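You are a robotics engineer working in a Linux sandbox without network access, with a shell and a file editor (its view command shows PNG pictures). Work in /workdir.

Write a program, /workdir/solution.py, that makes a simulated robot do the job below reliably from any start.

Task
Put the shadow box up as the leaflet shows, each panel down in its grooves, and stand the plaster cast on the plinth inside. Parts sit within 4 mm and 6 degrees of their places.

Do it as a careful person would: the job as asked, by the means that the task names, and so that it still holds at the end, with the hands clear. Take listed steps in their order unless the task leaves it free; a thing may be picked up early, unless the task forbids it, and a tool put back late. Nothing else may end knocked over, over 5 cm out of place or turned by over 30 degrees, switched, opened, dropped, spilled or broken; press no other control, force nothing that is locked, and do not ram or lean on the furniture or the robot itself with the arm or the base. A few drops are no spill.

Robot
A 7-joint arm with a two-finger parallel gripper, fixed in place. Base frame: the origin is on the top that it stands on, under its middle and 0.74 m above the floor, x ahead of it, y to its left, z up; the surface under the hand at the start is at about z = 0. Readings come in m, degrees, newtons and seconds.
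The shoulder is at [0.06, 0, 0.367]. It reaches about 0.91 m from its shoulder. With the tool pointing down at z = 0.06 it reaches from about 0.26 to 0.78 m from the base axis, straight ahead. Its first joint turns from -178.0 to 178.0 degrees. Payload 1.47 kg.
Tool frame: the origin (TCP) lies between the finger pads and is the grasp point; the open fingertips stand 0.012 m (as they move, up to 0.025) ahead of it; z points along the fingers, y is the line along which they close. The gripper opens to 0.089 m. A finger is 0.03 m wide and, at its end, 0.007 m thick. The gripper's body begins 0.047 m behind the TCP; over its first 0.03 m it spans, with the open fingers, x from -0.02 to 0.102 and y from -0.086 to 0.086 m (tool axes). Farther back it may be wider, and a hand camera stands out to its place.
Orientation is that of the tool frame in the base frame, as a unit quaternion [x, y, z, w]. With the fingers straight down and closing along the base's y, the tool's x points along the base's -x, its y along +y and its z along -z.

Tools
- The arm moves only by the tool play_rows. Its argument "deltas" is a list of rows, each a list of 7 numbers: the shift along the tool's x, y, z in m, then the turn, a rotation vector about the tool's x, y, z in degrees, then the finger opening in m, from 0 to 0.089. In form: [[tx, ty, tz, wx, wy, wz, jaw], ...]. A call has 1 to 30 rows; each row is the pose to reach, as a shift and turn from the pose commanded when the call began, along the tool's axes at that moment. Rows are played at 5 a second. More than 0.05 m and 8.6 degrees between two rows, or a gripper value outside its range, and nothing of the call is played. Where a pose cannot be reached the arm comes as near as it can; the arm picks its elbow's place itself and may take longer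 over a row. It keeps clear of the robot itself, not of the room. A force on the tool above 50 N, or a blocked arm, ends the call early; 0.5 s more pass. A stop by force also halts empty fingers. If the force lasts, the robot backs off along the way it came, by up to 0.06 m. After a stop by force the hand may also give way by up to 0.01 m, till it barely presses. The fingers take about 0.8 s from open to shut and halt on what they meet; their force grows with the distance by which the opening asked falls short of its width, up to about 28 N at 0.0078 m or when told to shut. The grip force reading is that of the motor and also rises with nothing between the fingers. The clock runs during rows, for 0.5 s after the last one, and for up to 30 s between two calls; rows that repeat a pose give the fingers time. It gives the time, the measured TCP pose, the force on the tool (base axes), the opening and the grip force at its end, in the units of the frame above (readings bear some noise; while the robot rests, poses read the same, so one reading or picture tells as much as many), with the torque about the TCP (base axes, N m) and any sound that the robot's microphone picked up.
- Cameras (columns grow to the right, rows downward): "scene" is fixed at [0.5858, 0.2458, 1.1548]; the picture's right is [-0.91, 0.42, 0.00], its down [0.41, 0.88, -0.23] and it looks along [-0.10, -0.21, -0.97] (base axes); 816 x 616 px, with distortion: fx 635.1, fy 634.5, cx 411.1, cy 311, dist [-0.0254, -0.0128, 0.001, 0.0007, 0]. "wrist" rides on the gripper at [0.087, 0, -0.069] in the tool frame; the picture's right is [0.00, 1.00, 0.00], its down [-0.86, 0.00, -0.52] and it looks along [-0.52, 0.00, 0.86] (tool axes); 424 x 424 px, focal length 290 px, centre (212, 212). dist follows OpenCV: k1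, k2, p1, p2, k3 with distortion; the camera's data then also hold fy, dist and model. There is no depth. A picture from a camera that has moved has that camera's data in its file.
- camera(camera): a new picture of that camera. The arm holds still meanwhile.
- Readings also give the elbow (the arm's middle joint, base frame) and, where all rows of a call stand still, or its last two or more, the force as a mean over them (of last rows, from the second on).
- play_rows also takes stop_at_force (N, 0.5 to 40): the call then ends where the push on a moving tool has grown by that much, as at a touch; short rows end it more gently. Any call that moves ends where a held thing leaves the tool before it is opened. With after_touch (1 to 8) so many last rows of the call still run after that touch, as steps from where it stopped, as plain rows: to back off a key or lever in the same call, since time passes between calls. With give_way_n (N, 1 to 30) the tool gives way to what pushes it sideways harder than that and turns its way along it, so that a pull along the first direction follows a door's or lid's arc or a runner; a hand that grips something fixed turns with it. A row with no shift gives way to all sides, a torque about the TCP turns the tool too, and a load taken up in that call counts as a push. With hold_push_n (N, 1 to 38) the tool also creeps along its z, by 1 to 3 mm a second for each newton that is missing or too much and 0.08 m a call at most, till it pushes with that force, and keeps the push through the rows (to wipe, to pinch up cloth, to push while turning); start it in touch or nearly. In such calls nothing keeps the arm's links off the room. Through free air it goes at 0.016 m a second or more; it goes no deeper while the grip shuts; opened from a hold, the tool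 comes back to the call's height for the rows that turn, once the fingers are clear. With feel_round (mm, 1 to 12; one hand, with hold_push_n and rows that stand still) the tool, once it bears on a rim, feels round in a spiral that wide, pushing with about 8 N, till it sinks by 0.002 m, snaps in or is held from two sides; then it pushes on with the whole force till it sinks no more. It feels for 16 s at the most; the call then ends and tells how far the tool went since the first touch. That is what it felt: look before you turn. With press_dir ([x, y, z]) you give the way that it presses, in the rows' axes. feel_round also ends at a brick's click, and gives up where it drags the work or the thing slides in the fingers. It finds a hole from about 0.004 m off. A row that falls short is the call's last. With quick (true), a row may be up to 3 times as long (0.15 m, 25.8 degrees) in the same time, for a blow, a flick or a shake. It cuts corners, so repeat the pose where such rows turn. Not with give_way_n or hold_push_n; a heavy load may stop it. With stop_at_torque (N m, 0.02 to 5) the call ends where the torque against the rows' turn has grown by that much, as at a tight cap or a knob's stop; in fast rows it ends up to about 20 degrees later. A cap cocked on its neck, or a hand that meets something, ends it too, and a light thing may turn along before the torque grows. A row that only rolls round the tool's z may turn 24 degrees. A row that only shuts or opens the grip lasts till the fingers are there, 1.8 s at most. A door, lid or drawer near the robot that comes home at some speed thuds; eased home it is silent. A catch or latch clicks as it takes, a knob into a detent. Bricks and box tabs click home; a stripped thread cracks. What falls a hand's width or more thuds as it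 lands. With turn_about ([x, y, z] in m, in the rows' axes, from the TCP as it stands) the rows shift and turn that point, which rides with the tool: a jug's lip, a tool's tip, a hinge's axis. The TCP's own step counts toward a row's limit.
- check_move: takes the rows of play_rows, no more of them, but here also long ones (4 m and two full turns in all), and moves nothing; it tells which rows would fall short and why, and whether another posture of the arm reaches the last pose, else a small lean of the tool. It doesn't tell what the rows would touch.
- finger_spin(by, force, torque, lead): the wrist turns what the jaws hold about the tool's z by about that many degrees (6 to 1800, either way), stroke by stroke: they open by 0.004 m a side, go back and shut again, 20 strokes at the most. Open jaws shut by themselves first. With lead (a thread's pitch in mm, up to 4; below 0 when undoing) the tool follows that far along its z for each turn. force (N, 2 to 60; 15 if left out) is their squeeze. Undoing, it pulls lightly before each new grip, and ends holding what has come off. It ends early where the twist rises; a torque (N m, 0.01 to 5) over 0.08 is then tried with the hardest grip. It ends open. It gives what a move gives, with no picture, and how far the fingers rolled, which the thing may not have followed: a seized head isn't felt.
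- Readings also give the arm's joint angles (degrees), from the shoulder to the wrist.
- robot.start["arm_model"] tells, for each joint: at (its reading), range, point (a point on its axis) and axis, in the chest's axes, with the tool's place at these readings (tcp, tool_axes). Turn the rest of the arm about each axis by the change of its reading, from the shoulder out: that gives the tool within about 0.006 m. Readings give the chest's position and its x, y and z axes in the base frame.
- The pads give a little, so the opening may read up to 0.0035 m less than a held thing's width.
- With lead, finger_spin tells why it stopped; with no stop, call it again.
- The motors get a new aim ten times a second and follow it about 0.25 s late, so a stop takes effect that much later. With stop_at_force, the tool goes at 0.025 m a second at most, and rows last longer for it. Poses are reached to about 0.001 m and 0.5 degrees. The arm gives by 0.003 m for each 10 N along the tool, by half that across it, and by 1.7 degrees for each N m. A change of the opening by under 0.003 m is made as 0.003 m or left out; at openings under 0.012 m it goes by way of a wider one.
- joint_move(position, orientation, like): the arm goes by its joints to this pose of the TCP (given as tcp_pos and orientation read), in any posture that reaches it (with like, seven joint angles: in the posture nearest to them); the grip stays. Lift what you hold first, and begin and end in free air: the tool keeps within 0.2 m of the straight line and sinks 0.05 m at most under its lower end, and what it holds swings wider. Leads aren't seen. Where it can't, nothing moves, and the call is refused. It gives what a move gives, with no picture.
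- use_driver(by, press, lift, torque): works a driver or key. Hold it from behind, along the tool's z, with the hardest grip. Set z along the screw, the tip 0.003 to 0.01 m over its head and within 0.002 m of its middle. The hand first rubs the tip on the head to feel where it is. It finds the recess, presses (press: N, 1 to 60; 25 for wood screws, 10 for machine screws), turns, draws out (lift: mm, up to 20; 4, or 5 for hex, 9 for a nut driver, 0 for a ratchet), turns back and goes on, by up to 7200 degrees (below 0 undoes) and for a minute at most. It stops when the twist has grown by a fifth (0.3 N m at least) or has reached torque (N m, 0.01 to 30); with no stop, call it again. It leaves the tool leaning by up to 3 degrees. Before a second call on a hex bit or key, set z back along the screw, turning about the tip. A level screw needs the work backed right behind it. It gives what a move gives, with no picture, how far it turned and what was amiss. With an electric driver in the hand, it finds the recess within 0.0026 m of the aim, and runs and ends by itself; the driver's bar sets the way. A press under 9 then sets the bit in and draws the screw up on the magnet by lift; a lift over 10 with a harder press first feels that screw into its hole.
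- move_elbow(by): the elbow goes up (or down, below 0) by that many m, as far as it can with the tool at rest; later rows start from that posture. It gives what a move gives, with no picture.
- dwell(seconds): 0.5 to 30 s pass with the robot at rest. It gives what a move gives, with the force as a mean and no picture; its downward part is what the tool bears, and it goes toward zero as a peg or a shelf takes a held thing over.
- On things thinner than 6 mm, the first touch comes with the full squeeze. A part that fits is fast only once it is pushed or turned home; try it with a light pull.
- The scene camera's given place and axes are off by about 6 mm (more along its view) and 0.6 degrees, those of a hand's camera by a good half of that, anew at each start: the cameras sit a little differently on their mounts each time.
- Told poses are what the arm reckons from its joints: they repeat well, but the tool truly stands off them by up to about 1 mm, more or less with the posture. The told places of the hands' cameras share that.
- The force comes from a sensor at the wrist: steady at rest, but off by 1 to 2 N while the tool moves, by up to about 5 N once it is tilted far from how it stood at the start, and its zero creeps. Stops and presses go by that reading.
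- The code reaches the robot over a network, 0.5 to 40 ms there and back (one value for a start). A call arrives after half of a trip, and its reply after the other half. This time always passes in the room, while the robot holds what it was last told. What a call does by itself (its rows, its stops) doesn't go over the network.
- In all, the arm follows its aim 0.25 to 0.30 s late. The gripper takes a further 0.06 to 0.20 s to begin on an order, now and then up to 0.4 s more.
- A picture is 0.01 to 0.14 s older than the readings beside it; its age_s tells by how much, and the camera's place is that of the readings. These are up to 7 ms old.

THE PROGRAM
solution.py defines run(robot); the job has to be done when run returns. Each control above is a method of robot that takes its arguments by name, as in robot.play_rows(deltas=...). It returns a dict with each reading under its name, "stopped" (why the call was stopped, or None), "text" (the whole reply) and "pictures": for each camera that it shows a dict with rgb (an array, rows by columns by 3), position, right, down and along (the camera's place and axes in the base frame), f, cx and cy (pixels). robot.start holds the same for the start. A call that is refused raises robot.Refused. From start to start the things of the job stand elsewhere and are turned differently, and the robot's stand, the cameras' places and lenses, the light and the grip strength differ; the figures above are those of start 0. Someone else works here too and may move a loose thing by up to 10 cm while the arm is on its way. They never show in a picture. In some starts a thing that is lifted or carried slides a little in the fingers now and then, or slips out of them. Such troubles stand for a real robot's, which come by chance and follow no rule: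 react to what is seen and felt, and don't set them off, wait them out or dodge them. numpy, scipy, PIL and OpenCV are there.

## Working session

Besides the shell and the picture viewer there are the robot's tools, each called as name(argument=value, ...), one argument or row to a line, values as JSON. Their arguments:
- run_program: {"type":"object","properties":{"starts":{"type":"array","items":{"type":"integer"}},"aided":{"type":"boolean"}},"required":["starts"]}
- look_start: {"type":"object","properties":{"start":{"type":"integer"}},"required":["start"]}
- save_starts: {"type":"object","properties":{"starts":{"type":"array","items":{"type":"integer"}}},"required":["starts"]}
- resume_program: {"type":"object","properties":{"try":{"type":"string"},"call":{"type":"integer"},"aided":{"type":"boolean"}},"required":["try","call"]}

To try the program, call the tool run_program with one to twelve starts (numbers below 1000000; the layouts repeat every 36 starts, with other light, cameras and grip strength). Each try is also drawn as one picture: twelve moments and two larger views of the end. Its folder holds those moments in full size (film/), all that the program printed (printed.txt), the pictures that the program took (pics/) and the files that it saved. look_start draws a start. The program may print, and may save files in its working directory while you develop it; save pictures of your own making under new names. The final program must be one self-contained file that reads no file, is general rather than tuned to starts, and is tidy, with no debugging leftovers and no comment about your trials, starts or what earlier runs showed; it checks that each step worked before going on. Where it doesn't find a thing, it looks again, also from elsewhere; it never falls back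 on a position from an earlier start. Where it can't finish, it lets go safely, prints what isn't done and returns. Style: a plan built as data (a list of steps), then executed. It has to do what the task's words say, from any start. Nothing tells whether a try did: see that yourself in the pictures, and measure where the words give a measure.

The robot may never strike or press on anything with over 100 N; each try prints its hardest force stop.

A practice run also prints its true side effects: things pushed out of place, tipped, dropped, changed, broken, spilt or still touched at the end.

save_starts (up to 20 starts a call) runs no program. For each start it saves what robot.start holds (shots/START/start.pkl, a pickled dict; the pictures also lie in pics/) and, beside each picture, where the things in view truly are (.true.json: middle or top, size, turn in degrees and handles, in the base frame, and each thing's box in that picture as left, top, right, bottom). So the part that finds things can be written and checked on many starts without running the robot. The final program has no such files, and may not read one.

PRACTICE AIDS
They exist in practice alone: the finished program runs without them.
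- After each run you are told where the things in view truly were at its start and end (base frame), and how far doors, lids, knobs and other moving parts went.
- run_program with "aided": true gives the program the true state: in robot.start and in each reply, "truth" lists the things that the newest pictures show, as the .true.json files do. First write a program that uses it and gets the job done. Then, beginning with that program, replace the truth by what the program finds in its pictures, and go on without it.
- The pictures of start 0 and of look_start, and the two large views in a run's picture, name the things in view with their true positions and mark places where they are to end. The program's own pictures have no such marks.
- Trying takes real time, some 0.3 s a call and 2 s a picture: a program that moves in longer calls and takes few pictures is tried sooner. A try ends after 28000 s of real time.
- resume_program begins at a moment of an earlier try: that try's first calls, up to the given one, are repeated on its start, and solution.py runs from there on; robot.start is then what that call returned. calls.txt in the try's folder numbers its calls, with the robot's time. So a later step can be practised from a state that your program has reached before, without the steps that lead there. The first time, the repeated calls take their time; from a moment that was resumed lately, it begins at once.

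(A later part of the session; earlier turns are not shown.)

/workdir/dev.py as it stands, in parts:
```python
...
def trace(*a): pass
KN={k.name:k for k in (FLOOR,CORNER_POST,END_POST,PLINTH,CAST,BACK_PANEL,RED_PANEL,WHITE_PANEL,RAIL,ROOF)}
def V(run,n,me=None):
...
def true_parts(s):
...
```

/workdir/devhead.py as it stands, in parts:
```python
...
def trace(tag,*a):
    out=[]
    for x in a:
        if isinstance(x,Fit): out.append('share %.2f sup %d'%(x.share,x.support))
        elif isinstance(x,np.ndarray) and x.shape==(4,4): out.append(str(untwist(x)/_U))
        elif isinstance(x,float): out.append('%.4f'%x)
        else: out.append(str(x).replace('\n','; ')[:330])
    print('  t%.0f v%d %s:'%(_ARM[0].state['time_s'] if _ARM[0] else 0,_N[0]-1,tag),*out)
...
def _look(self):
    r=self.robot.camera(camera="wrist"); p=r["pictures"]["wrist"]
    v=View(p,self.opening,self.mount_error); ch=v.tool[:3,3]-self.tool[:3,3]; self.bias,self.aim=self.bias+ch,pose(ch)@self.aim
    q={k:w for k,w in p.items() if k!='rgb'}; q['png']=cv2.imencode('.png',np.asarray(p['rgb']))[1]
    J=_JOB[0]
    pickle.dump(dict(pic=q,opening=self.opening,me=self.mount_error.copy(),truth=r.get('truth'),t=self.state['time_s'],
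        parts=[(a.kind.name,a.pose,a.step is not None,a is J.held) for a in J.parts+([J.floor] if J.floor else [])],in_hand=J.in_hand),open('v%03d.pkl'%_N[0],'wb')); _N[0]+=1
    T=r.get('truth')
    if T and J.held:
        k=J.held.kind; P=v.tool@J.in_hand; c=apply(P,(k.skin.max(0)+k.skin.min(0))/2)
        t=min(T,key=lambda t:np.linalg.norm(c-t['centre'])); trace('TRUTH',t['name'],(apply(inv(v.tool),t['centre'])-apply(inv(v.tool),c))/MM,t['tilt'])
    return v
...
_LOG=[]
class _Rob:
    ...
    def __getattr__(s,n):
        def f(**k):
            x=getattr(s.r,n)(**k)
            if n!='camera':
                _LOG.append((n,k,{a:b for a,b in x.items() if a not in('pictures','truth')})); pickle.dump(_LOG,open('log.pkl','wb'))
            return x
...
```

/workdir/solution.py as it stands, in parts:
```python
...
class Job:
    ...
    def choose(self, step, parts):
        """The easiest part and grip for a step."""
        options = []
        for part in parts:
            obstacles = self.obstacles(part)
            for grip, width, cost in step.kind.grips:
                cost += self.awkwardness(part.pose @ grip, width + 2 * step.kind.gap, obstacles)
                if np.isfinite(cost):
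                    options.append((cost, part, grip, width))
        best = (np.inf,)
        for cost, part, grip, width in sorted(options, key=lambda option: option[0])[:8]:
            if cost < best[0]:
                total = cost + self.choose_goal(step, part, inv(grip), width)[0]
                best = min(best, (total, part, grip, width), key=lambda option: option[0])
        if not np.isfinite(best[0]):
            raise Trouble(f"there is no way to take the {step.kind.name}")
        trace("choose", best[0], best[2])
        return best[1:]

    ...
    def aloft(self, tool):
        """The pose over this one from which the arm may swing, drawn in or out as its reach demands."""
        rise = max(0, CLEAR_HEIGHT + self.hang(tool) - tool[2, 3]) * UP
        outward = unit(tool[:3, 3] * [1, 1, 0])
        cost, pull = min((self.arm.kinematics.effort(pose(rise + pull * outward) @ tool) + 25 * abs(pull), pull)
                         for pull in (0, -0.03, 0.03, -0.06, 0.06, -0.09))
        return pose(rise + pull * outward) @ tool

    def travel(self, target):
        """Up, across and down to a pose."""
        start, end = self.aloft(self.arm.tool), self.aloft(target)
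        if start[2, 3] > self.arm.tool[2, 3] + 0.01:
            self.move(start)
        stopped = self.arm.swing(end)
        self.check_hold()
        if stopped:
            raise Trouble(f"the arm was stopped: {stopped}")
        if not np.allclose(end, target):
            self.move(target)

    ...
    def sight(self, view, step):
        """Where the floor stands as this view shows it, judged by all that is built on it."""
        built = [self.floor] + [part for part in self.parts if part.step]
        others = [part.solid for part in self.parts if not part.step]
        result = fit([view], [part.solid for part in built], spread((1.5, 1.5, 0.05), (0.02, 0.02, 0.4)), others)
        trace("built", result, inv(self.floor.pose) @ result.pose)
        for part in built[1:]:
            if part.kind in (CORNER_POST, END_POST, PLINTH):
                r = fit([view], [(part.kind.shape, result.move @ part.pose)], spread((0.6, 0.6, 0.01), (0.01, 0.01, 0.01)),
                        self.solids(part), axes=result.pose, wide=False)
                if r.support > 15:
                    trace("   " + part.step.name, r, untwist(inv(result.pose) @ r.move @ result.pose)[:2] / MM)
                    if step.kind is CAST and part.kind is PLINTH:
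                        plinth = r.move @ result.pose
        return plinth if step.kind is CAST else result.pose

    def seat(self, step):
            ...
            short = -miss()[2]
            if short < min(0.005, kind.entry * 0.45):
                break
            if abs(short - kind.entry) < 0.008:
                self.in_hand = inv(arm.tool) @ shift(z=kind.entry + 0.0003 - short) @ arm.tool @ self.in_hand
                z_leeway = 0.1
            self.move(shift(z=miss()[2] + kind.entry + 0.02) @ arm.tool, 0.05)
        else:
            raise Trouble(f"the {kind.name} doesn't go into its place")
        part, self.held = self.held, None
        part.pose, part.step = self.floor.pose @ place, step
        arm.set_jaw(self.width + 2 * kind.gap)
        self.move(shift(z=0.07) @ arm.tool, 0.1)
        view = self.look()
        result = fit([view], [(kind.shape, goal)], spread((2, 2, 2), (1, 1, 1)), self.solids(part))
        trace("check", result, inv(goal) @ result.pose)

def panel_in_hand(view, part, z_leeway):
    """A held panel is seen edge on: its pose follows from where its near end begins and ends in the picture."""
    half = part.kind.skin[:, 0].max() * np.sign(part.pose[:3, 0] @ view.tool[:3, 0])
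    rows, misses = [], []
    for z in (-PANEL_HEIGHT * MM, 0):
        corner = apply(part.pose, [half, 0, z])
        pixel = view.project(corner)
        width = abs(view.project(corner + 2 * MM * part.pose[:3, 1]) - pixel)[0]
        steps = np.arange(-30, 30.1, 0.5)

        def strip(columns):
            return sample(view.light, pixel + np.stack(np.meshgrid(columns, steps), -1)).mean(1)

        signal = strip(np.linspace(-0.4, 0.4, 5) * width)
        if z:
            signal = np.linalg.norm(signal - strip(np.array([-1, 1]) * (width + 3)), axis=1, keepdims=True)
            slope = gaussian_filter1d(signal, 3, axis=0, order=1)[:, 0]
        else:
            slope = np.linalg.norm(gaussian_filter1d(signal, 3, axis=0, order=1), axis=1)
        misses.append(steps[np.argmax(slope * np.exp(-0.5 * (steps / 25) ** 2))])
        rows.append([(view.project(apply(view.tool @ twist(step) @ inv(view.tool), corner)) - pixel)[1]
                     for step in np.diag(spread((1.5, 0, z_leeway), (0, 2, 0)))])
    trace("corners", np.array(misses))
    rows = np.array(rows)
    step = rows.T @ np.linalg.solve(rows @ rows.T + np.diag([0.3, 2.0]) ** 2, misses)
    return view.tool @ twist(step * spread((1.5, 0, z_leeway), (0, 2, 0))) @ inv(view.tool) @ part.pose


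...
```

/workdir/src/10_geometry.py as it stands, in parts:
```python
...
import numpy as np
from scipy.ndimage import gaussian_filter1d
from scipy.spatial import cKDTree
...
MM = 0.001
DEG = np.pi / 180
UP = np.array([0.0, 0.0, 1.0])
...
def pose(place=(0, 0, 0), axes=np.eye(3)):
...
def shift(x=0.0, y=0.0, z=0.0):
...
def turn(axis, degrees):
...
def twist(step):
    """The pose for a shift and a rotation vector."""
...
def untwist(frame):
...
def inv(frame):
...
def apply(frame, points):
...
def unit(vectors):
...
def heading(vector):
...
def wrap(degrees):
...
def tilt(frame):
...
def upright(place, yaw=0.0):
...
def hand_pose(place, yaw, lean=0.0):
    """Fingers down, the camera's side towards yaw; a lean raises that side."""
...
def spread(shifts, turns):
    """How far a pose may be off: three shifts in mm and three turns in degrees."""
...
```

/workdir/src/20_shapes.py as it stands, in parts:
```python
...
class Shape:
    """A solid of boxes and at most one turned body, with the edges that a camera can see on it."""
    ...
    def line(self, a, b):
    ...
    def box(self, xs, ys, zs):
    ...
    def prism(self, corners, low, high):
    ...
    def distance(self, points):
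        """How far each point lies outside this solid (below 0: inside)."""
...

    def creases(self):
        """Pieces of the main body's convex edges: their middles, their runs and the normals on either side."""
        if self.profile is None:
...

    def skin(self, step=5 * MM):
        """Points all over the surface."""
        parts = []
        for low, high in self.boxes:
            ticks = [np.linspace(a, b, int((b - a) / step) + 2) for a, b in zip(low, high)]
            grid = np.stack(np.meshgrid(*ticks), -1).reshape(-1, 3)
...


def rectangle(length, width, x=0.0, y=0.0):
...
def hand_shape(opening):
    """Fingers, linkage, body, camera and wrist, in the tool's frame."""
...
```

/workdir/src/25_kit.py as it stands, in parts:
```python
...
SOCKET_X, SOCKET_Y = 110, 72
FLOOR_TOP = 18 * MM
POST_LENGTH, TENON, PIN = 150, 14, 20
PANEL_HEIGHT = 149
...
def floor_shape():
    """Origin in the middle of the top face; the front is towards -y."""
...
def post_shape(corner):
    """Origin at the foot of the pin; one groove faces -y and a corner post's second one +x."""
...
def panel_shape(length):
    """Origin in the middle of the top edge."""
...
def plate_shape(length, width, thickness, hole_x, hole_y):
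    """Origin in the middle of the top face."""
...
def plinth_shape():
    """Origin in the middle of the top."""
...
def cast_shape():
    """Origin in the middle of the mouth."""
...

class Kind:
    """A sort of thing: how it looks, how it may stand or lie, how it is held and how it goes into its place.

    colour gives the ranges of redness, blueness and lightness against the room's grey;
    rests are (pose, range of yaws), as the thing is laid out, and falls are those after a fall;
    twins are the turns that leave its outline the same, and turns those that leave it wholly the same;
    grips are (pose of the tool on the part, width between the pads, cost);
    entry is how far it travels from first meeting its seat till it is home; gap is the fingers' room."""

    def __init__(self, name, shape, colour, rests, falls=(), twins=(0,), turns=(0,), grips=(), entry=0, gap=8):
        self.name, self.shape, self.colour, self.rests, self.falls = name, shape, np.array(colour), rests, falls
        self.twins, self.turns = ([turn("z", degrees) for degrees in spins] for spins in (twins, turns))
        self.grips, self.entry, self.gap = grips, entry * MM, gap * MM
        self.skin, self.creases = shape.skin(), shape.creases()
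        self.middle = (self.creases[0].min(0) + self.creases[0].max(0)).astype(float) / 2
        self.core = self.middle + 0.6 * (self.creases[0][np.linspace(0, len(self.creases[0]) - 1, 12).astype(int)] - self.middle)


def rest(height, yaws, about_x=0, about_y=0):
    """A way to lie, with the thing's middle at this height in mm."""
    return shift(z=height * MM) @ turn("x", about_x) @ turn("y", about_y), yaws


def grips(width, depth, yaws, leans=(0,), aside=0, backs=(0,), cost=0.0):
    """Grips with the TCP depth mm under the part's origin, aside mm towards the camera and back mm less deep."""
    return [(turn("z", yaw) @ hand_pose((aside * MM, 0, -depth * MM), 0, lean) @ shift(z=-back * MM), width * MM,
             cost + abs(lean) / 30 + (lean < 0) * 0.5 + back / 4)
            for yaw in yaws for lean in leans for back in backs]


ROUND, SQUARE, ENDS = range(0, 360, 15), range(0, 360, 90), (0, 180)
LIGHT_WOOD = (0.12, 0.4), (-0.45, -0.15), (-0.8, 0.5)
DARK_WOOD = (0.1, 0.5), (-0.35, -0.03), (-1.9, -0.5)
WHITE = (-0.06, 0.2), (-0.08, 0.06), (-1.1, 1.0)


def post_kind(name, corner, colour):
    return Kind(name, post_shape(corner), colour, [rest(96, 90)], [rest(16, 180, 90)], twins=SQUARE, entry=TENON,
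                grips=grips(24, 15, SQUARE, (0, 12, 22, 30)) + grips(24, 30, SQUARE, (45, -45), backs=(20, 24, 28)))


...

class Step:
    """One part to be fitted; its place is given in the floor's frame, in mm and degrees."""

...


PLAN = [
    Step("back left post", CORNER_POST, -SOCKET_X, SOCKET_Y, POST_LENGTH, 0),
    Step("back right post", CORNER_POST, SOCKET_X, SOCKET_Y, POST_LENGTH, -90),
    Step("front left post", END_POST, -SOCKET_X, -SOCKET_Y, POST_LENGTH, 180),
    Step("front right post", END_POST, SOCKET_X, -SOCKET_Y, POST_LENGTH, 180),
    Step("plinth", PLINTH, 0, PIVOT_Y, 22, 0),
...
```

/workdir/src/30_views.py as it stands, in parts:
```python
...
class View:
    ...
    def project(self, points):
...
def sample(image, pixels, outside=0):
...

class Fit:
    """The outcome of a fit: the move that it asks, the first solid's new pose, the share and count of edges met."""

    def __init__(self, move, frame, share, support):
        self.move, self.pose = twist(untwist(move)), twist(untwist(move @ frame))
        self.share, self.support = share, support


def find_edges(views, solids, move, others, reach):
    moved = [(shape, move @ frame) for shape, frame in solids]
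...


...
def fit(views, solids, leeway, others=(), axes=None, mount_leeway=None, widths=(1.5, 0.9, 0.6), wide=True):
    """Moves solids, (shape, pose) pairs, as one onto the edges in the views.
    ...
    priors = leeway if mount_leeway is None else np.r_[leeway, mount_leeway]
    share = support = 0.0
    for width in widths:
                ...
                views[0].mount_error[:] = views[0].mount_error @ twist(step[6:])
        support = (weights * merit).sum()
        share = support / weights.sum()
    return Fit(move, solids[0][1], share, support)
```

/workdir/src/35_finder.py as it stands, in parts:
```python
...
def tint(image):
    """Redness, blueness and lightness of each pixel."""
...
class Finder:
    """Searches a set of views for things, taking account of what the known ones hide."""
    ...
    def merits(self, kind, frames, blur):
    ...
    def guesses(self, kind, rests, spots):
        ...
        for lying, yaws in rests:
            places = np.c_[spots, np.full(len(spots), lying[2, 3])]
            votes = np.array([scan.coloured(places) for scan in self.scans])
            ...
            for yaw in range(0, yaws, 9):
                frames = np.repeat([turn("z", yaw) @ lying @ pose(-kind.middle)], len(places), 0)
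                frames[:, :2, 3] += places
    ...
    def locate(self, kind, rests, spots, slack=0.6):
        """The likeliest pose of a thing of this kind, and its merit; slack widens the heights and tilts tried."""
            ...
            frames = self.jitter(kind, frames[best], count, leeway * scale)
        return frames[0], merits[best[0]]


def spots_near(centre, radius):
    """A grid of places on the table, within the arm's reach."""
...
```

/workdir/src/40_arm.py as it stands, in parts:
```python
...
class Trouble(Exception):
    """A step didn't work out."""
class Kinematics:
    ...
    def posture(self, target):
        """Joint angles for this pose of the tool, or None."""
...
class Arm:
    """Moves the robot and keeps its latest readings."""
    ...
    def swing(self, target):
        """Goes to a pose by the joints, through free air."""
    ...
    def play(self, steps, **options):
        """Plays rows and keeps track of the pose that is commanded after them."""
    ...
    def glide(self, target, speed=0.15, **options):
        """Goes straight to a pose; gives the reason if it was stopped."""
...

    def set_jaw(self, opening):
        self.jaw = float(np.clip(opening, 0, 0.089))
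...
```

```bash
cd /workdir && python - <<'E'
p='src/25_kit.py'; s=open(p).read()
old=s[s.index('class Kind:'):s.index('class Step:')]
new='''class Kind:
    """A sort of thing: how it looks, how it may stand or lie, how it is held and how it goes into its place.

    colour gives the ranges of redness, blueness and lightness against the room's grey.
    rests are the ways in which it is laid out and falls those in which it may land, each as
    (height of its lowest point in mm, range of yaws, turn about its x, turn about its y).
    twins are the turns about its z that leave its outline the same, and turns those that leave it wholly the same.
    grips are (pose of the tool on the part, width between the pads, cost).
    entry is how far it travels from first meeting its seat till it is home; gap is the fingers' room beside it."""

    def __init__(self, name, shape, colour=(), rests=(), falls=(), twins=(0,), turns=(0,), grips=(), entry=0, gap=8):
        self.name, self.shape, self.colour = name, shape, np.array(colour)
        self.grips, self.entry, self.gap = grips, entry * MM, gap * MM
        self.twins, self.turns = ([turn("z", degrees) for degrees in spins] for spins in (twins, turns))
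        self.skin, self.creases = shape.skin(), shape.creases()
        outline = self.creases[0].astype(float)
        self.middle = (outline.min(0) + outline.max(0)) / 2
        self.core = self.middle + 0.6 * (outline[np.linspace(0, len(outline) - 1, 12).astype(int)] - self.middle)
        self.rests, self.falls = ([self._lying(*way) for way in ways] for ways in (rests, falls))

    def _lying(self, base, yaws, about_x=0, about_y=0):
        frame = turn("x", about_x) @ turn("y", about_y) @ pose(-self.middle)
        return shift(z=base * MM - apply(frame, self.skin)[:, 2].min()) @ frame, yaws


def grips(width, depth, yaws, leans=(0,), asides=(0,), backs=(0,), cost=0.0):
    """Grips with the TCP depth mm under the part's origin, aside mm towards the camera and back mm less deep."""
    return [(turn("z", yaw) @ hand_pose((aside * MM, 0, -depth * MM), 0, lean) @ shift(z=-back * MM), width * MM,
             cost + abs(lean) / 30 + (lean < 0) * 0.5 + back / 4 + abs(aside - asides[0]) / 25)
            for yaw in yaws for lean in leans for aside in asides for back in backs]


ROUND, SQUARE, ENDS = range(0, 360, 15), range(0, 360, 90), (0, 180)
LEANS = range(18, 80, 12)
LIGHT_WOOD = (0.12, 0.4), (-0.45, -0.15), (-0.8, 0.5)
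DARK_WOOD = (0.1, 0.5), (-0.35, -0.03), (-1.9, -0.5)
WHITE = (-0.06, 0.2), (-0.08, 0.06), (-1.1, 1.0)


def post_kind(name, corner, colour):
    return Kind(name, post_shape(corner), colour, [(6, 90)],
                [(3, 180, 90), (18, 180, 90)] + [(4, 360, lean) for lean in LEANS], twins=SQUARE, entry=TENON,
                grips=grips(24, 15, SQUARE, (0, 12, 22, 30)) + grips(24, 30, SQUARE, (45, -45), backs=(20, 24, 28)))


def panel_kind(name, length, colour, aside=0):
    falls = [(4, 180, 90), (18, 180, 90), (24, 180)] + [(4, 360, lean, side) for lean in LEANS for side in (0, 90)]
    return Kind(name, panel_shape(length), colour, [(8, 180)], falls, turns=ENDS, entry=POST_LENGTH, gap=12,
                grips=grips(4, 20, ENDS, asides=(aside,)))


def plate_falls():
    return [(2, 180), (18, 180), (176, 180), (4, 180, 90)] + [(6, 360, 0, lean) for lean in LEANS]


STAND = Kind("robot's stand", Shape().box((-145, 142), (-125, 215), (0, 75)).box((-60, 60), (-60, 60), (0, 400)))
RACK = Kind("rack", Shape().box((-118, 118), (-16, 16), (6, 21)))
HOLDER = Kind("holder", Shape().box((-8, 8), (-13, 13), (6, 28)))
LEAFLET = Kind("leaflet", Shape().prism(rectangle(420, 2), -297, 0), ((-0.08, 0.05), (-0.08, 0.06), (0.05, 1.0)),
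               [(5, 360, 30)])
FLOOR = Kind("stage floor", floor_shape(), ((-0.05, 0.03), (0.035, 0.14), (-0.7, 0.05)), [(0, 180)], twins=ENDS)
CORNER_POST = post_kind("corner post", True, DARK_WOOD)
END_POST = post_kind("end post", False, LIGHT_WOOD)
PLINTH = Kind("plinth", plinth_shape(), ((0.08, 0.45), (-0.3, 0.0), (-1.5, -0.15)), [(4, 1)], [(22, 1), (4, 180, 90)],
              turns=ROUND, entry=9, grips=grips(58, -2, ROUND, backs=(0, 2, 4, 6)))
CAST = Kind("cast", cast_shape(), WHITE, [(5, 1), (2, 360, 90)], [(18, 1), (36, 1), (18, 360, 90)], turns=ROUND, entry=6,
            grips=grips(45.5, 38, ROUND) + grips(30, 3, ROUND, cost=2)
            + grips(45, 45, ENDS, (40, 50, 60, -30, -40, -50), backs=(0, 5, 10, 14)))
BACK_PANEL = panel_kind("back panel", 206, ((-0.14, 0.06), (-0.14, 0.1), (-3.0, -0.95)), aside=35)
RED_PANEL = panel_kind("red panel", 130, ((0.4, 1.5), (-0.25, 0.25), (-3.0, 0.0)))
WHITE_PANEL = panel_kind("white panel", 130, WHITE)
RAIL = Kind("tie rail", plate_shape(168, 24, 10, SOCKET_Y, 0), ((0.12, 0.35), (-0.4, -0.15), (-0.4, 0.6)),
            [(4, 180)], plate_falls(), turns=ENDS, entry=PIN, gap=6,
            grips=grips(24, -17, ENDS, asides=(0, 20, -20, 40, -40), backs=(0, 1.5, 3)))
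ROOF = Kind("roof shade", plate_shape(244, 56, 6, SOCKET_X, 16), ((-0.05, 0.03), (0.02, 0.1), (-1.2, -0.35)),
            [(14, 180)], plate_falls(), twins=ENDS, entry=PIN - 10,
            grips=grips(56, -11, ENDS, asides=(25, 0), backs=(0, 3, 6, 8)))
PANELS = RED_PANEL, BACK_PANEL, WHITE_PANEL
POSTS = END_POST, CORNER_POST
KIT = [*PANELS, END_POST, END_POST, CORNER_POST, CORNER_POST, ROOF, RAIL, RAIL, PLINTH, CAST]


'''
s=s.replace(old,new); open(p,'w').write(s)

p='src/20_shapes.py'; s=open(p).read()
s=s.replace('''    def skin(self, step=5 * MM):
        """Points all over the surface."""
        parts = []
        for low, high in self.boxes:
''','''    def skin(self):
        """Points all over the surface."""
        parts = []
        for low, high in self.boxes:
            step = max(5 * MM, (high - low).max() / 35)
''')
open(p,'w').write(s)

p='src/30_views.py'; s=open(p).read()
old=s[s.index('class Fit:'):s.index('def find_edges')]
new='''class Fit:
    """The outcome of a fit: the move that it asks, the first solid's new pose, and how much edge was sought and met."""

    def __init__(self, move, frame, sought, met):
        self.move, self.pose = twist(untwist(move)), twist(untwist(move @ frame))
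        self.sought, self.share, self.score = sought, met / max(sought, 1e-9), met - 0.4 * sought


'''
s=s.replace(old,new).replace("share = support = 0.0","sought = met = 0.0").replace("""        support = (weights * merit).sum()
        share = support / weights.sum()
    return Fit(move, solids[0][1], share, support)""","""        sought, met = weights.sum(), (weights * merit).sum()
    return Fit(move, solids[0][1], sought, met)""")
open(p,'w').write(s)

p='src/35_finder.py'; s=open(p).read()
s=s.replace("places = np.c_[spots, np.full(len(spots), lying[2, 3])]","places = np.c_[spots, np.full(len(spots), apply(lying, kind.middle)[2])]")
s=s.replace('turn("z", yaw) @ lying @ pose(-kind.middle)]','turn("z", yaw) @ lying]')
s=s.replace("""        return frames[0], merits[best[0]]
""","""        return frames[0], merits[best[0]]
""")
open(p,'w').write(s)

p='src/40_arm.py'; s=open(p).read()
s=s.replace('''    def set_jaw(self''','''    def line(self, target):
        """Poses along the straight way to a pose, with the hand rolling the way that its last joint allows."""
        start, joints = self.aim, self.kinematics.posture(target)
        if joints is None:
            raise Trouble("a pose is out of reach")
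        allowed = heading(target[:3, 3]) - heading(start[:3, 3]) - np.degrees(joints[6]) + self.state["joint angles"][6]
        roll = allowed + wrap(heading(target[:3, 1]) - heading(start[:3, 1]) - allowed)
        tip = untwist(turn("z", -roll) @ target @ inv(start))[3:]
        way = target[:3, 3] - start[:3, 3]
        count = int(max(np.linalg.norm(way) / 0.025, np.hypot(roll, np.linalg.norm(tip) / DEG) / 7)) + 1
        return [upright(start[:3, 3] + s * way, s * roll) @ twist(np.r_[0, 0, 0, s * tip]) @ pose(axes=start[:3, :3])
                for s in np.linspace(0, 1, count + 1)]

    def follow(self, poses):
        """Goes through a row of poses; gives the reason if it was stopped."""
        rows, last = [], self.aim
        for target in poses:
            step = untwist(inv(last) @ target)
            count = int(max(np.linalg.norm(step[:3]) / 0.035, np.linalg.norm(step[3:]) / (7.5 * DEG))) + 1
            rows += [last @ twist(step * s) for s in np.linspace(0, 1, count + 1)[1:]]
            last = target
        for first in range(0, len(rows), 23):
            stopped = self.play([untwist(inv(self.aim) @ row) for row in rows[first:first + 23]])
            if stopped:
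                return stopped
        return None

    def set_jaw(self''')
open(p,'w').write(s)
E
cat > src/50_bench.py <<'E'
# ---------------------------------------------------------------- what stands where

class Thing:
    """Something on the table. Its pose is None while it is missing; step is the step that it has fulfilled."""

    def __init__(self, kind, frame=None):
        self.kind, self.pose, self.step = kind, frame, None

    @property
    def solid(self):
        return self.kind.shape, self.pose

    @property
    def middle(self):
        return apply(self.pose, self.kind.middle)


def near(kind, frame, place, metres, degrees):
    """Whether a part at this pose sits at that place, in any of the turns that leave it the same."""
    if np.linalg.norm(apply(frame, kind.middle) - apply(place, kind.middle)) > metres:
        return False
    if len(kind.turns) == len(ROUND):
        return tilt(inv(place) @ frame) < degrees
    return any(np.linalg.norm(untwist(inv(place @ spin) @ frame)[3:]) < degrees * DEG for spin in kind.turns)


class Bench:
    """All that is known of the things on the table."""

    def __init__(self):
        self.floor, self.leaflet = Thing(FLOOR), Thing(LEAFLET)
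        self.parts = [Thing(kind) for kind in KIT]
        self.fixtures = [Thing(STAND, np.eye(4))]
        self.grey = None

    def others(self, *but):
        things = [*self.fixtures, self.leaflet, self.floor, *self.parts]
        return [thing for thing in things if thing.pose is not None and thing not in but]

    def solids(self, *but):
        return [thing.solid for thing in self.others(*but)]

    def obstacles(self, *but):
        return np.concatenate([apply(thing.pose, thing.kind.skin) for thing in self.others(*but)])

    def built(self):
        return [part for part in self.parts if part.step]

    def undone(self):
        return [step for step in PLAN if all(part.step is not step for part in self.parts)]

    def move_floor(self, frame):
        for part in self.built():
            part.pose = frame @ inv(self.floor.pose) @ part.pose
        self.floor.pose = frame

    def identify(self, thing, views, leeway):
        """Fits a thing to the views in each of the turns that look alike, and gives the best fit."""
        kind, ways = thing.kind, thing.kind.twins
        if kind in POSTS and tilt(thing.pose) > 40:
            ways = ways + [pose(2 * kind.middle) @ turn("x", 180) @ way for way in ways]
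        axes = upright(thing.middle, heading(thing.pose[:3, 0]))
        return max((fit(views, [(kind.shape, thing.pose @ way)], leeway, self.solids(thing), axes) for way in ways),
                   key=lambda result: result.score)

    def find(self, finder, thing, spots, fallen=False):
        """Searches for a missing thing and notes its pose if it shows."""
        kind = thing.kind
        ways = kind.rests + kind.falls if fallen else kind.rests
        frame, merit = finder.locate(kind, ways, spots, 2.0 if fallen else 0.6)
        trace("find", kind.name, float(merit), frame)
        if merit < 0.35:
            return
        thing.pose = frame
        if kind is LEAFLET:
            thing.pose = frame
        elif kind is FLOOR:
            thing.pose = upright((*frame[:2, 3], FLOOR_TOP), heading(frame[:3, 0]))
            thing.pose = self.identify(thing, finder.views, spread((5, 5, 0.1), (0.02, 0.02, 2))).pose
        else:
            result = self.identify(thing, finder.views, spread((3, 3, 3), (2, 2, 3)))
            trace("   fit", result, result.pose)
            thing.pose = result.pose if result.share > 0.35 else None
        if thing.pose is not None:
            finder.add(thing.solid)

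    def add_fixtures(self, finder, kind):
        """Notes the holders of the panels, or the rack of the posts, once those have been found in them."""
        fixtures = []
        standing = [part for part in self.parts if part.pose is not None]
        if kind is WHITE_PANEL:
            for panel in (part for part in standing if part.kind in PANELS):
                ground = upright(panel.middle * [1, 1, 0], heading(panel.pose[:3, 0]))
                fixtures += [Thing(HOLDER, ground @ shift(side * panel.kind.skin[:, 0].max())) for side in (-0.6, 0.6)]
        feet = np.array([part.middle * [1, 1, 0] for part in standing if part.kind in POSTS])
        if kind is CORNER_POST and len(feet) == 4:
            fixtures.append(Thing(RACK, upright(feet.mean(0), heading(np.linalg.svd(feet - feet.mean(0))[2][0]))))
        for fixture in fixtures:
            self.fixtures.append(fixture)
            finder.add(fixture.solid)

    def take_stock(self, views):
        """Finds the parts as they are laid out."""
        finder = Finder(views, self.grey, self.solids())
        self.find(finder, self.leaflet, spots_near(self.floor.middle, 0.65))
        for part in self.parts:
            self.find(finder, part, spots_near(self.floor.middle, 0.62))
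            self.add_fixtures(finder, part.kind)

    def review(self, views, spots, held=None):
        """Checks all parts against new views and searches these spots for those that aren't where they were."""
        for thing in [self.floor, *self.parts]:
            if thing.pose is not None and thing is not held:
                result = fit(views, [thing.solid], spread((1.5, 1.5, 1), (0.5, 0.5, 1)), self.solids(thing))
                trace("review", thing.kind.name, result, inv(thing.pose) @ result.pose)
                if result.sought > 40 and result.share < 0.4 and thing is not self.floor:
                    thing.pose = thing.step = None
        finder = Finder(views, self.grey, self.solids())
        for part in self.parts:
            if part.pose is None:
                self.find(finder, part, spots, fallen=True)
                self.judge(part)

    def judge(self, part):
        """Notes which step a part fulfils as it stands, if any."""
        part.step = None
        if part.pose is not None:
            part.step = next((step for step in self.undone() if step.kind is part.kind
                              and near(part.kind, part.pose, self.floor.pose @ step.place, 4 * MM, 6)), None)


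E
cat > src/60_job.py <<'E'
# ---------------------------------------------------------------- choosing grips and ways

CLEAR_HEIGHT = 0.23


def approach(tool, distance):
    """The pose from which the hand comes to this one: from above, and the last of the way along the fingers."""
    along = min(distance, 0.04)
    return shift(z=distance - along) @ tool @ shift(z=-along)


def squared(part):
    """The part's pose as the jaws will take it: a round part's y is level, and so is one that is a little off."""
    x, y, z = part.pose[:3, :3].T
    if part.kind in PANELS:
        return part.pose
    if part.kind in (PLINTH, CAST):
        y = unit(np.cross(UP, z)) if tilt(part.pose) > 20 else unit(np.cross(z, [1, 0, 0]))
        return pose(part.pose[:3, 3], np.c_[np.cross(y, z), y, z])
    return part.pose


def level(tool, middle):
    """Turns a grip about the part's middle till the jaws close level, if they nearly do."""
    roll = np.degrees(np.arcsin(tool[2, 1]))
    if abs(roll) > 20:
        return tool
    axis = unit(np.cross(tool[:3, 1], UP))
    return pose(middle) @ twist(np.r_[0, 0, 0, -roll * DEG * axis]) @ pose(-middle) @ tool


def room(solids, obstacles):
    """How far the obstacle points keep from the solids, up to 3 cm."""
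    least = 0.03
    for shape, frame in solids:
        low, high = shape.bounds()
        points = apply(inv(frame), obstacles)
        least = shape.distance(points[((points > low - least) & (points < high + least)).all(1)]).min(initial=least)
    return least


class Grip:
    """A way to take a part: the tool's pose on it, the part's width there and the opening to come in with."""

    def __init__(self, part, on_part, width, gap):
        self.part, self.on_part, self.width, self.opening = part, on_part, width, min(width + 2 * gap, 0.089)

    def tool(self):
        tool = squared(self.part) @ self.on_part
        return tool if self.part.kind in PANELS else level(tool, self.part.middle)


class Planner:
    def __init__(self, arm, bench):
        self.arm, self.bench = arm, bench
        self.failed = []

    def awkwardness(self, tool, opening, obstacles):
        """The cost of bringing the tool to this pose; infinite if it can't be done."""
        hand = hand_shape(opening)
        corners = np.array([corner for box in hand.boxes for corner in itertools.product(*box.T)])
        if apply(tool, corners)[:, 2].min() < 0.5 * MM:
            return np.inf
        obstacles = obstacles[np.linalg.norm(obstacles[:, :2] - tool[:2, 3], axis=1) < 0.3]
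        least = room([(hand, approach(tool, back)) for back in (0, 0.015, 0.03, 0.05, 0.075, 0.1)], obstacles)
        if least < 0.5 * MM:
            return np.inf
        effort = max(self.arm.kinematics.effort(approach(tool, back)) for back in (0, 0.1))
        return effort + 3 * max(0, 1 - least / 0.012) ** 2

    def options(self, part):
        """The grips with which a part can be taken, each with its cost."""
        obstacles = self.bench.obstacles(part)
        for on_part, width, cost in part.kind.grips:
            for gap in (part.kind.gap, 3 * MM):
                grip = Grip(part, on_part, width, gap)
                tool = grip.tool()
                total = cost + self.awkwardness(tool, grip.opening, obstacles) + (gap < part.kind.gap)
                total += sum(3 * (np.linalg.norm(untwist(inv(other) @ tool) / spread((15,) * 3, (25,) * 3)) < 1)
                             for other in self.failed)
                if np.isfinite(total):
                    yield total, grip
                    break

    def goal(self, step, part, in_hand, opening):
        """The cheapest of the turns in which the part may go to its place; a post may be parked there turned wrongly."""
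        obstacles = self.bench.obstacles(part)
        ways = [(0, spin) for spin in step.kind.turns] + [(8, spin) for spin in step.kind.twins[1:] if step.kind in POSTS]
        costs = [extra + self.awkwardness(self.bench.floor.pose @ step.place @ spin @ inv(in_hand), opening, obstacles)
                 for extra, spin in ways]
        return min(costs), step.place @ ways[int(np.argmin(costs))][1]

    def choose(self, step):
        """The easiest part and grip for a step."""
        parts = [part for part in self.bench.parts if part.kind is step.kind and not part.step and part.pose is not None]
        in_the_way = [part for part in parts
                      if np.linalg.norm(part.middle - apply(self.bench.floor.pose @ step.place, part.kind.middle)) < 0.02]
        options = sorted((option for part in in_the_way or parts for option in self.options(part)), key=lambda option: option[0])
        least, best = np.inf, None
        for cost, grip in options:
            if cost < least - 0.5:
                cost += self.goal(step, grip.part, inv(grip.on_part), grip.opening)[0]
                if cost < least:
                    least, best = cost, grip
        if best is None:
            raise Trouble(f"there is no way to take the {step.kind.name}")
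        trace("choose", float(least), best.on_part, best.opening)
        return best

    def route(self, target, held, in_hand):
        """Poses that take the held part straight to a target, rising only as far as the things in between ask."""
        poses = self.arm.line(target)
        obstacles, hand = self.bench.obstacles(held), hand_shape(self.arm.opening)
        heights = []
        for tool in poses:
            tool[2, 3] = min(poses[0][2, 3], target[2, 3]) if tool is not poses[0] else tool[2, 3]
            nearby = obstacles[np.linalg.norm(obstacles[:, :2] - tool[:2, 3], axis=1) < 0.3]
            tool[2, 3] += max(0, 0.03 - apply(tool @ in_hand, held.kind.skin)[:, 2].min())
            while room([(hand, tool), (held.kind.shape, tool @ in_hand)], nearby) < 0.014 and tool[2, 3] < 0.5:
                tool[2, 3] += 0.01
            heights.append(tool[2, 3])
        heights = maximum_filter1d(heights, 3)
        heights[-1] = max(heights[-1], target[2, 3])
        for tool, height in zip(poses, np.minimum(np.maximum.accumulate(heights), np.maximum.accumulate(heights[::-1])[::-1])):
            tool[2, 3] = height
        trace("route", heights)
        return poses + [target]


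# ---------------------------------------------------------------- the job

class Job:
    def __init__(self, robot):
        self.arm, self.bench = Arm(robot), Bench()
        self.planner = Planner(self.arm, self.bench)
        self.grip = self.in_hand = self.origin = None

    @property
    def held(self):
        return self.grip and self.grip.part

    # ---- moving

    def check_hold(self):
        lost = "left the tool" in (self.arm.state["stopped"] or "")
        if self.held and (lost or self.arm.opening < self.grip.width - max(2.5 * MM, 0.2 * self.grip.width)):
            trace("LOST", self.arm.state["text"])
            name, self.held.pose, self.grip = self.held.kind.name, None, None
            raise Trouble(f"the {name} slipped out of the fingers")

    def went(self, stopped):
        self.check_hold()
        if stopped:
            raise Trouble(f"the arm was stopped: {stopped}")

    def move(self, target, speed=0.2):
        self.went(self.arm.glide(target, speed))

    def touch(self, target, force, speed=0.025):
        """Goes towards a pose till something is met; tells whether it was."""
        stopped = self.arm.glide(target, speed, stop_at_force=force)
        self.check_hold()
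        return bool(stopped)

    def aloft(self, tool):
        """The pose over this one from which the arm may swing, drawn in or out as its reach demands."""
        lowest = apply(tool @ self.in_hand, self.held.kind.skin)[:, 2].min() if self.held else np.inf
        rise = max(0, CLEAR_HEIGHT - min(lowest, tool[2, 3] - 0.04)) * UP
        outward = unit(tool[:3, 3] * [1, 1, 0])
        _, pull = min((self.arm.kinematics.effort(pose(rise + pull * outward) @ tool) + 25 * abs(pull), pull)
                      for pull in (0, -0.03, 0.03, -0.06, 0.06, -0.09))
        return pose(rise + pull * outward) @ tool

    def travel(self, target):
        """Up, across by the joints and down to a pose."""
        start, end = self.aloft(self.arm.aim), self.aloft(target)
        if start[2, 3] > self.arm.aim[2, 3] + 0.01:
            self.move(start)
        self.went(self.arm.swing(end))
        if not np.allclose(end, target):
            self.move(target)

    def carry(self, target):
        """Takes the held part to a pose by the straight way, or else by the joints."""
        stopped = self.arm.follow(self.planner.route(target, self.held, self.in_hand))
        self.check_hold()
        if stopped or np.linalg.norm(untwist(inv(target) @ self.arm.tool) / spread((5,) * 3, (2,) * 3)) > 1:
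            trace("SHORT", self.arm.state["text"])
            self.travel(target)

    # ---- looking

    def look(self):
        view = self.arm.look()
        if self.held:
            self.held.pose = view.tool @ self.in_hand
        return view

    def look_round(self, azimuths, radius, height):
        """Views straight down from an arc about the robot."""
        self.arm.jaw = 0.089
        here = heading(self.arm.tool[:3, 3])
        self.arm.glide(self.aloft(shift(z=0.05) @ self.arm.aim))
        views = []
        for azimuth in sorted(azimuths, reverse=here > np.mean(azimuths)):
            self.arm.swing(turn("z", azimuth) @ hand_pose((radius, 0, height), 0, 35))
            views.append(self.look())
        return views

    def survey(self):
        """Finds the floor, learns from it how the camera truly sits, and then finds the rest."""
        bench, views = self.bench, []
        for first, radius in ((-93, 0.47), (-107, 0.55), (-100, 0.4)):
            views += self.look_round(range(first, -first, 28), radius, 0.54)
            bench.grey = np.median(np.concatenate([tint(view.image)[:280:4, ::4].reshape(-1, 3) for view in views]), 0)
            bench.find(Finder(views, bench.grey, bench.solids()), bench.floor, spots_near(np.zeros(2), 0.8))
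            if bench.floor.pose is not None:
                break
        else:
            raise Trouble("the stage floor isn't to be seen")
        place, close = bench.floor.middle, []
        for yaw, lean, height in ((130, 0, 0.27), (45, 15, 0.25), (-45, 15, 0.25), (-130, 0, 0.27)):
            self.went(self.arm.swing(hand_pose((*place[:2], height), heading(place) + yaw, lean)))
            close.append(self.look())
        result = fit(close, [bench.floor.solid], spread((5, 5, 0.3), (0.03, 0.03, 2)),
                     mount_leeway=spread((2.5, 2.5, 5), (0.4, 0.4, 0.4)), widths=(6, 4, 2.5, 1.5, 0.9, 0.6))
        trace("cal", result, self.arm.mount_error)
        bench.floor.pose = result.pose
        bench.floor.pose = bench.identify(bench.floor, close, spread((1, 1, 0.05), (0.02, 0.02, 0.3))).pose
        bench.take_stock(views + close)

    def search(self, kind):
        """Looks the table over again, first near the hand and then everywhere, till no part of this kind is missing."""
        bench, spot = self.bench, self.arm.tool[:3, 3]
        azimuths, radius = heading(spot) + np.array([-22, 0, 22]), np.clip(np.hypot(*spot[:2]) - 0.03, 0.38, 0.6)
        bench.review(self.look_round(azimuths, radius, 0.42), spots_near(spot, 0.3))
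        for first, radius, height in ((-84, 0.42, 0.48), (-96, 0.58, 0.45)):
            if any(part.kind is kind and part.pose is None for part in bench.parts):
                bench.review(self.look_round(range(first, -first, 24), radius, height), spots_near(bench.floor.middle, 0.7))

    def measure(self, view, z_leeway):
        """Finds where the held part sits in the fingers."""
        part = self.held
        if part.kind in PANELS:
            result = fit([view], [part.solid], spread((0.01, 0.7, 0.01), (0.4, 0.01, 0.4)), axes=view.tool)
            trace("side", result, inv(view.tool) @ result.move @ view.tool)
            part.pose = result.pose
            part.pose = panel_in_hand(view, part, z_leeway)
            trace("ends", inv(view.tool) @ part.pose @ inv(self.in_hand))
        else:
            result = fit([view], [part.solid], spread((3, 0.7, z_leeway), (0.5, 2.5, 0.5)), axes=view.tool)
            trace("held", result, inv(view.tool) @ result.move @ view.tool)
            part.pose = result.pose
        self.in_hand = inv(view.tool) @ part.pose

    def sight(self, view, step):
        """Where the floor stands as this view shows it, judged by all that is built on it."""
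        bench = self.bench
        built = [bench.floor, *bench.built()]
        result = fit([view], [thing.solid for thing in built], spread((1.5, 1.5, 0.05), (0.02, 0.02, 0.4)), bench.solids(*built))
        trace("built", result, inv(bench.floor.pose) @ result.pose)
        frame = result.pose
        for part in built[1:]:
            if part.kind in (*POSTS, PLINTH):
                r = fit([view], [(part.kind.shape, result.move @ part.pose)], spread((0.6, 0.6, 0.01), (0.01, 0.01, 0.01)),
                        bench.solids(part), axes=result.pose, wide=False)
                if r.sought > 20:
                    trace("   " + part.step.name, r, untwist(inv(result.pose) @ r.move @ result.pose)[:2] / MM)
                    if step.kind is CAST and part.kind is PLINTH:
                        frame = r.move @ result.pose
        return frame

    # ---- the steps

    def refine(self, part, views, leeway):
        """Fits a loose part to close views; if it isn't there, it counts as missing."""
        result = self.bench.identify(part, views, leeway)
        trace("pick", result, inv(part.pose) @ result.pose)
        if result.share < 0.5:
            part.pose = None
            raise Trouble(f"the {part.kind.name} isn't where it was")
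        part.pose = result.pose

    def pick(self, step):
        arm, grip = self.arm, self.planner.choose(step)
        for _ in range(3):
            arm.jaw = min(0.089, grip.opening + 0.02)
            self.travel(approach(grip.tool(), 0.1))
            views = [self.look()]
            self.refine(grip.part, views, spread((5, 5, 2), (2, 2, 5)))
            grip = self.planner.choose(step)
            if np.linalg.norm(untwist(inv(arm.aim) @ approach(grip.tool(), 0.1)) / spread((30,) * 3, (20,) * 3)) < 1:
                break
        else:
            raise Trouble(f"the {step.kind.name} can't be made out")
        part, arm.jaw = grip.part, grip.opening
        self.move(approach(grip.tool(), 0.04))
        self.refine(part, views + [self.look()], spread((2, 2, 2), (1, 1, 1)))
        tool = grip.tool()
        self.planner.failed.append(tool)
        self.move(approach(tool, 0.04))
        for _ in range(2):
            if not self.touch(tool, 7):
                break
            trace("met", untwist(inv(arm.tool) @ tool)[:3] / MM, arm.state["force"])
        if np.linalg.norm(arm.tool[:3, 3] - tool[:3, 3]) > 6 * MM:
            self.move(approach(tool, 0.1))
            raise Trouble(f"the fingers met something on their way to the {part.kind.name}")
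        arm.set_jaw(0)
        trace("grip", arm.opening, arm.state["force"])
        if abs(arm.opening - grip.width) > 3.5 * MM:
            arm.set_jaw(grip.opening)
            self.move(approach(tool, 0.1))
            raise Trouble(f"the fingers missed the {part.kind.name}")
        self.planner.failed.pop()
        slip = untwist(inv(arm.tool) @ squared(part) @ grip.on_part) * [1, 0, 1, 0, 1, 0]
        self.grip, self.in_hand, self.origin = grip, twist(slip) @ inv(grip.on_part), arm.aim
        self.move(shift(z=0.03) @ arm.aim, 0.04)

    def seat(self, step):
        kind, arm, bench = step.kind, self.arm, self.bench
        cost, place = self.planner.goal(step, self.held, self.in_hand, self.grip.opening)
        foot = np.array([0, 0, kind.skin[:, 2].min()])
        aside = pose(-0.04 * unit(place[:3, 3] * [1, 1, 0]) + 0.01 * UP) if kind in PANELS else np.eye(4)
        z_leeway = 0.5 if kind is CAST else 2
        for attempt, (dx, dy) in enumerate(((0, 0), (0, 0), (0, 0), (1, 0), (-1, 0), (0, 1), (0, -1), (1, 1), (-1, -1), (0, 0))):
            lookout = shift(z=kind.entry + 0.02) @ bench.floor.pose @ aside @ place @ inv(self.in_hand)
            self.move(lookout, 0.08) if attempt else self.carry(lookout)
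            view = self.look()
            self.measure(view, z_leeway)
            floor = self.sight(view, step)
            goal = floor @ place @ shift(dx * MM, dy * MM)

            def miss():
                return apply(goal, foot) - apply(arm.tool @ self.in_hand, foot)

            if kind in PANELS:
                self.move(shift(z=kind.entry + 0.03) @ goal @ inv(self.in_hand), 0.08)
            self.move(shift(z=kind.entry + 0.006) @ goal @ inv(self.in_hand), 0.04)
            trace("above", miss() / MM)
            blocked = self.touch(shift(z=max(-0.002, kind.entry - 0.008)) @ goal @ inv(self.in_hand), 4, 0.01)
            trace("enter", miss() / MM, arm.state["force"], blocked)
            if not blocked:
                blocked = self.touch(shift(z=-0.004) @ goal @ inv(self.in_hand), 6)
                trace("home", miss() / MM, arm.state["force"], blocked)
            short = -miss()[2]
            if short < min(0.005, kind.entry * 0.5):
                break
            if abs(short - kind.entry) < 0.008 and kind is not CAST:
                self.in_hand = inv(arm.tool) @ shift(z=kind.entry + 0.0003 - short) @ arm.tool @ self.in_hand
                z_leeway = 0.1
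            self.move(shift(z=miss()[2] + kind.entry + 0.02) @ arm.aim, 0.05)
        else:
            raise Trouble(f"the {kind.name} doesn't go into its place")
        part = self.held
        part.pose = floor @ place
        self.release()
        result = bench.identify(part, [self.look()], spread((1.5, 1.5, 1), (0.7, 0.7, 1)))
        trace("check", result, inv(part.pose) @ result.pose)
        part.pose = result.pose if result.share > 0.4 else None
        bench.judge(part)
        if part.step:
            part.pose = bench.floor.pose @ step.place

    def release(self):
        grip, self.grip = self.grip, None
        self.arm.set_jaw(grip.opening)
        self.move(approach(self.arm.aim, 0.04), 0.1)
        self.move(shift(z=0.04) @ self.arm.aim)

    def work(self):
        """Carries out the plan; a step that didn't work out is tried again after a new look at the table."""
        tries = {step: 0 for step in PLAN}
        while self.bench.undone():
            step = self.bench.undone()[0]
            tries[step] += 1
            if tries[step] > 4:
                raise Trouble(f"the {step.name} couldn't be fitted")
            print("==", step.name)
            try:
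                if not self.held:
                    if any(part.kind is step.kind and part.pose is None for part in self.bench.parts):
                        self.search(step.kind)
                        continue
                    self.pick(step)
                self.seat(step)
            except Trouble as trouble:
                print(f"{step.name}: {trouble}")
        self.search(None)


def panel_in_hand(view, part, z_leeway):
    """A held panel is seen edge on: its pose follows from where its near end begins and ends in the picture."""
    half = part.kind.skin[:, 0].max() * np.sign(part.pose[:3, 0] @ view.tool[:3, 0])
    rows, misses = [], []
    for z in (-PANEL_HEIGHT * MM, 0):
        corner = apply(part.pose, [half, 0, z])
        pixel = view.project(corner)
        width = abs(view.project(corner + 2 * MM * part.pose[:3, 1]) - pixel)[0]
        steps = np.arange(-30, 30.1, 0.5)

        def strip(columns):
            return sample(view.light, pixel + np.stack(np.meshgrid(columns, steps), -1)).mean(1)

        signal = strip(np.linspace(-0.4, 0.4, 5) * width)
        if z:
            signal = np.linalg.norm(signal - strip(np.array([-1, 1]) * (width + 3)), axis=1, keepdims=True)
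            slope = gaussian_filter1d(signal, 3, axis=0, order=1)[:, 0]
        else:
            slope = np.linalg.norm(gaussian_filter1d(signal, 3, axis=0, order=1), axis=1)
        misses.append(steps[np.argmax(slope * np.exp(-0.5 * (steps / 25) ** 2))])
        rows.append([(view.project(apply(view.tool @ twist(step) @ inv(view.tool), corner)) - pixel)[1]
                     for step in np.diag(spread((1.5, 0, z_leeway), (0, 2, 0)))])
    trace("corners", np.array(misses))
    rows = np.array(rows)
    step = rows.T @ np.linalg.solve(rows @ rows.T + np.diag([0.3, 2.0]) ** 2, misses)
    return view.tool @ twist(step * spread((1.5, 0, z_leeway), (0, 2, 0))) @ inv(view.tool) @ part.pose


def run(robot):
    job = Job(robot)
    try:
        job.survey()
        job.work()
    except Trouble as trouble:
        print(f"stopped: {trouble}")
    for step in job.bench.undone():
        print(f"not done: {step.name}")
E
python - <<'E'
p='/workdir/src/10_geometry.py'; s=open(p).read()
s=s.replace("import gaussian_filter1d","import gaussian_filter1d, maximum_filter1d"); open(p,'w').write(s)
p='/workdir/src/20_shapes.py'; s=open(p).read()
s=s.replace('''    def creases(self):''','''    def bounds(self):
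        corners = [corner for box in self.boxes for corner in box]
        if self.profile is not None:
            corners += [(side * radius, side * radius, z) for z, radius in self.profile for side in (1, -1)]
        return np.min(corners, 0), np.max(corners, 0)

    def creases(self):''')
open(p,'w').write(s)
p='/workdir/devhead.py'; s=open(p).read()
s=s.replace("x.share,x.support","x.share,x.sought").replace("[(a.kind.name,a.pose,a.step is not None,a is J.held) for a in J.parts+([J.floor] if J.floor else [])]","[(a.kind.name,a.pose,a.step is not None,a is J.held) for a in J.bench.others()],grey=J.bench.grey")
s=s.replace("out.append(str(untwist(x)/_U))","out.append(str(untwist(x)/_U).replace('  ',' ').replace('  ',' ').replace('  ',' '))")
s=s.replace("pickle.dump(_LOG,open('log.pkl','wb'))","pickle.dump(_LOG[-1],open('log.pkl','ab'))")
open(p,'w').write(s)
p='/workdir/dev.py'; s=open(p).read()
s=s.replace("RAIL,ROOF)}","RAIL,ROOF,STAND,RACK,HOLDER,LEAFLET)}"); open(p,'w').write(s)
E
cat > t4.py <<'E'
from dev import *
import time
class R: pass
from tr import start
st=start(0); r=R(); r.start=st
print([k for k in st])
arm=Arm(r)
for s in range(36):
    P=true_parts(s); b=Bench(); b.parts=[]
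    for k,T,t in P:
        if k is FLOOR: b.floor.pose=T
        else:
            if k is CAST and t>45: T=None
            b.parts.append(Thing(k,T))
    class F:
        def add(s,x): pass
    b.add_fixtures(F(),WHITE_PANEL); b.add_fixtures(F(),CORNER_POST)
    pl=Planner(arm,b); out=[]; t0=time.time()
    import dev
    for step in PLAN:
        L=[]; dev.trace=lambda *a:L.append(a)
        try:
            g=pl.choose(step); out.append('%.1f%s'%(L[-1][1],'n' if g.opening<g.width+0.007 else '')); g.part.pose=b.floor.pose@step.place; g.part.step=step
        except Trouble as e: out.append('XX')
    print(s,' '.join(out),'%.0fs'%(time.time()-t0))
E
python t4.py
```

```text
Still running in the background as job /tmp/bash_jobs.1000/48a5ba74c88a (pid 3243).
```

```bash
cat /tmp/bash_jobs.1000/48a5ba74c88a/stdout /tmp/bash_jobs.1000/48a5ba74c88a/stderr | cut -c1-300; kill -- -$(cat /tmp/bash_jobs.1000/48a5ba74c88a/pid)
```

```text
(no output)
```

```bash
cd /workdir && export OMP_NUM_THREADS=1 OPENBLAS_NUM_THREADS=1; sed -i 's/for s in range(36):/for s in map(int,sys.argv[1:]):/' t4.py && timeout 200 python -u -m cProfile -s cumtime t4.py 0 | head -32 | cut -c1-250
```

```text
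['stopped', 'text', 'time_s', 'tcp_pos', 'orientation', 'force', 'wrist_torque', 'opening', 'gripper_force', 'joint angles', 'elbow', 'chest position', 'chest axes', 'pictures', 'arm_model']
0 3.2 0.0 0.5 0.7 0.6 0.0 0.0 1.3 1.6 0.4 0.0 0.2 31s
         26719325 function calls (26532172 primitive calls) in 31.285 seconds

   Ordered by: cumulative time

   ncalls  tottime  percall  cumtime  percall filename:lineno(function)
    398/1    0.025    0.000   31.316   31.316 {built-in method builtins.exec}
        1    0.000    0.000   31.316   31.316 t4.py:1(<module>)
       12    0.001    0.000   30.809    2.567 <string>:1154(choose)
     1277    0.515    0.000   30.609    0.024 <string>:1119(awkwardness)
26956/3440    0.008    0.000   22.900    0.007 {built-in method builtins.max}
     3288    0.004    0.000   22.896    0.007 <string>:1129(<genexpr>)
     2192    0.004    0.000   22.855    0.010 <string>:827(effort)
     2192    0.041    0.000   22.844    0.010 <string>:812(posture)
     3217    2.433    0.001   22.731    0.007 <string>:790(descend)
180368/31952    0.080    0.000   21.805    0.001 {built-in method builtins.sorted}
      388    0.000    0.000   21.789    0.056 <string>:1159(<genexpr>)
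      391    0.011    0.000   21.789    0.056 <string>:1132(options)
    58398    2.781    0.000    9.249    0.000 <string>:779(forward)
       40    0.023    0.001    9.019    0.225 <string>:1146(goal)
    58398    1.639    0.000    7.116    0.000 <string>:36(untwist)
     1277    0.677    0.001    6.449    0.005 <string>:1093(room)
     7662    1.244    0.000    4.251    0.001 <string>:175(distance)
   577422    3.883    0.000    3.883    0.000 {method 'reduce' of 'numpy.ufunc' objects}
    60116    0.826    0.000    2.921    0.000 numeric.py:1556(cross)
   176783    1.625    0.000    2.510    0.000 _index_tricks_impl.py:344(__getitem__)
    58422    0.968    0.000    2.026    0.000 numeric.py:2373(isclose)
   184182    0.679    0.000    1.954    0.000 _linalg.py:2623(norm)
   180348    0.505    0.000    1.827    0.000 numeric.py:1482(moveaxis)
   179020    0.087    0.000    1.796    0.000 {method 'max' of 'numpy.ndarray' objects}
   179020    0.056    0.000    1.709    0.000 _methods.py:41(_amax)
```

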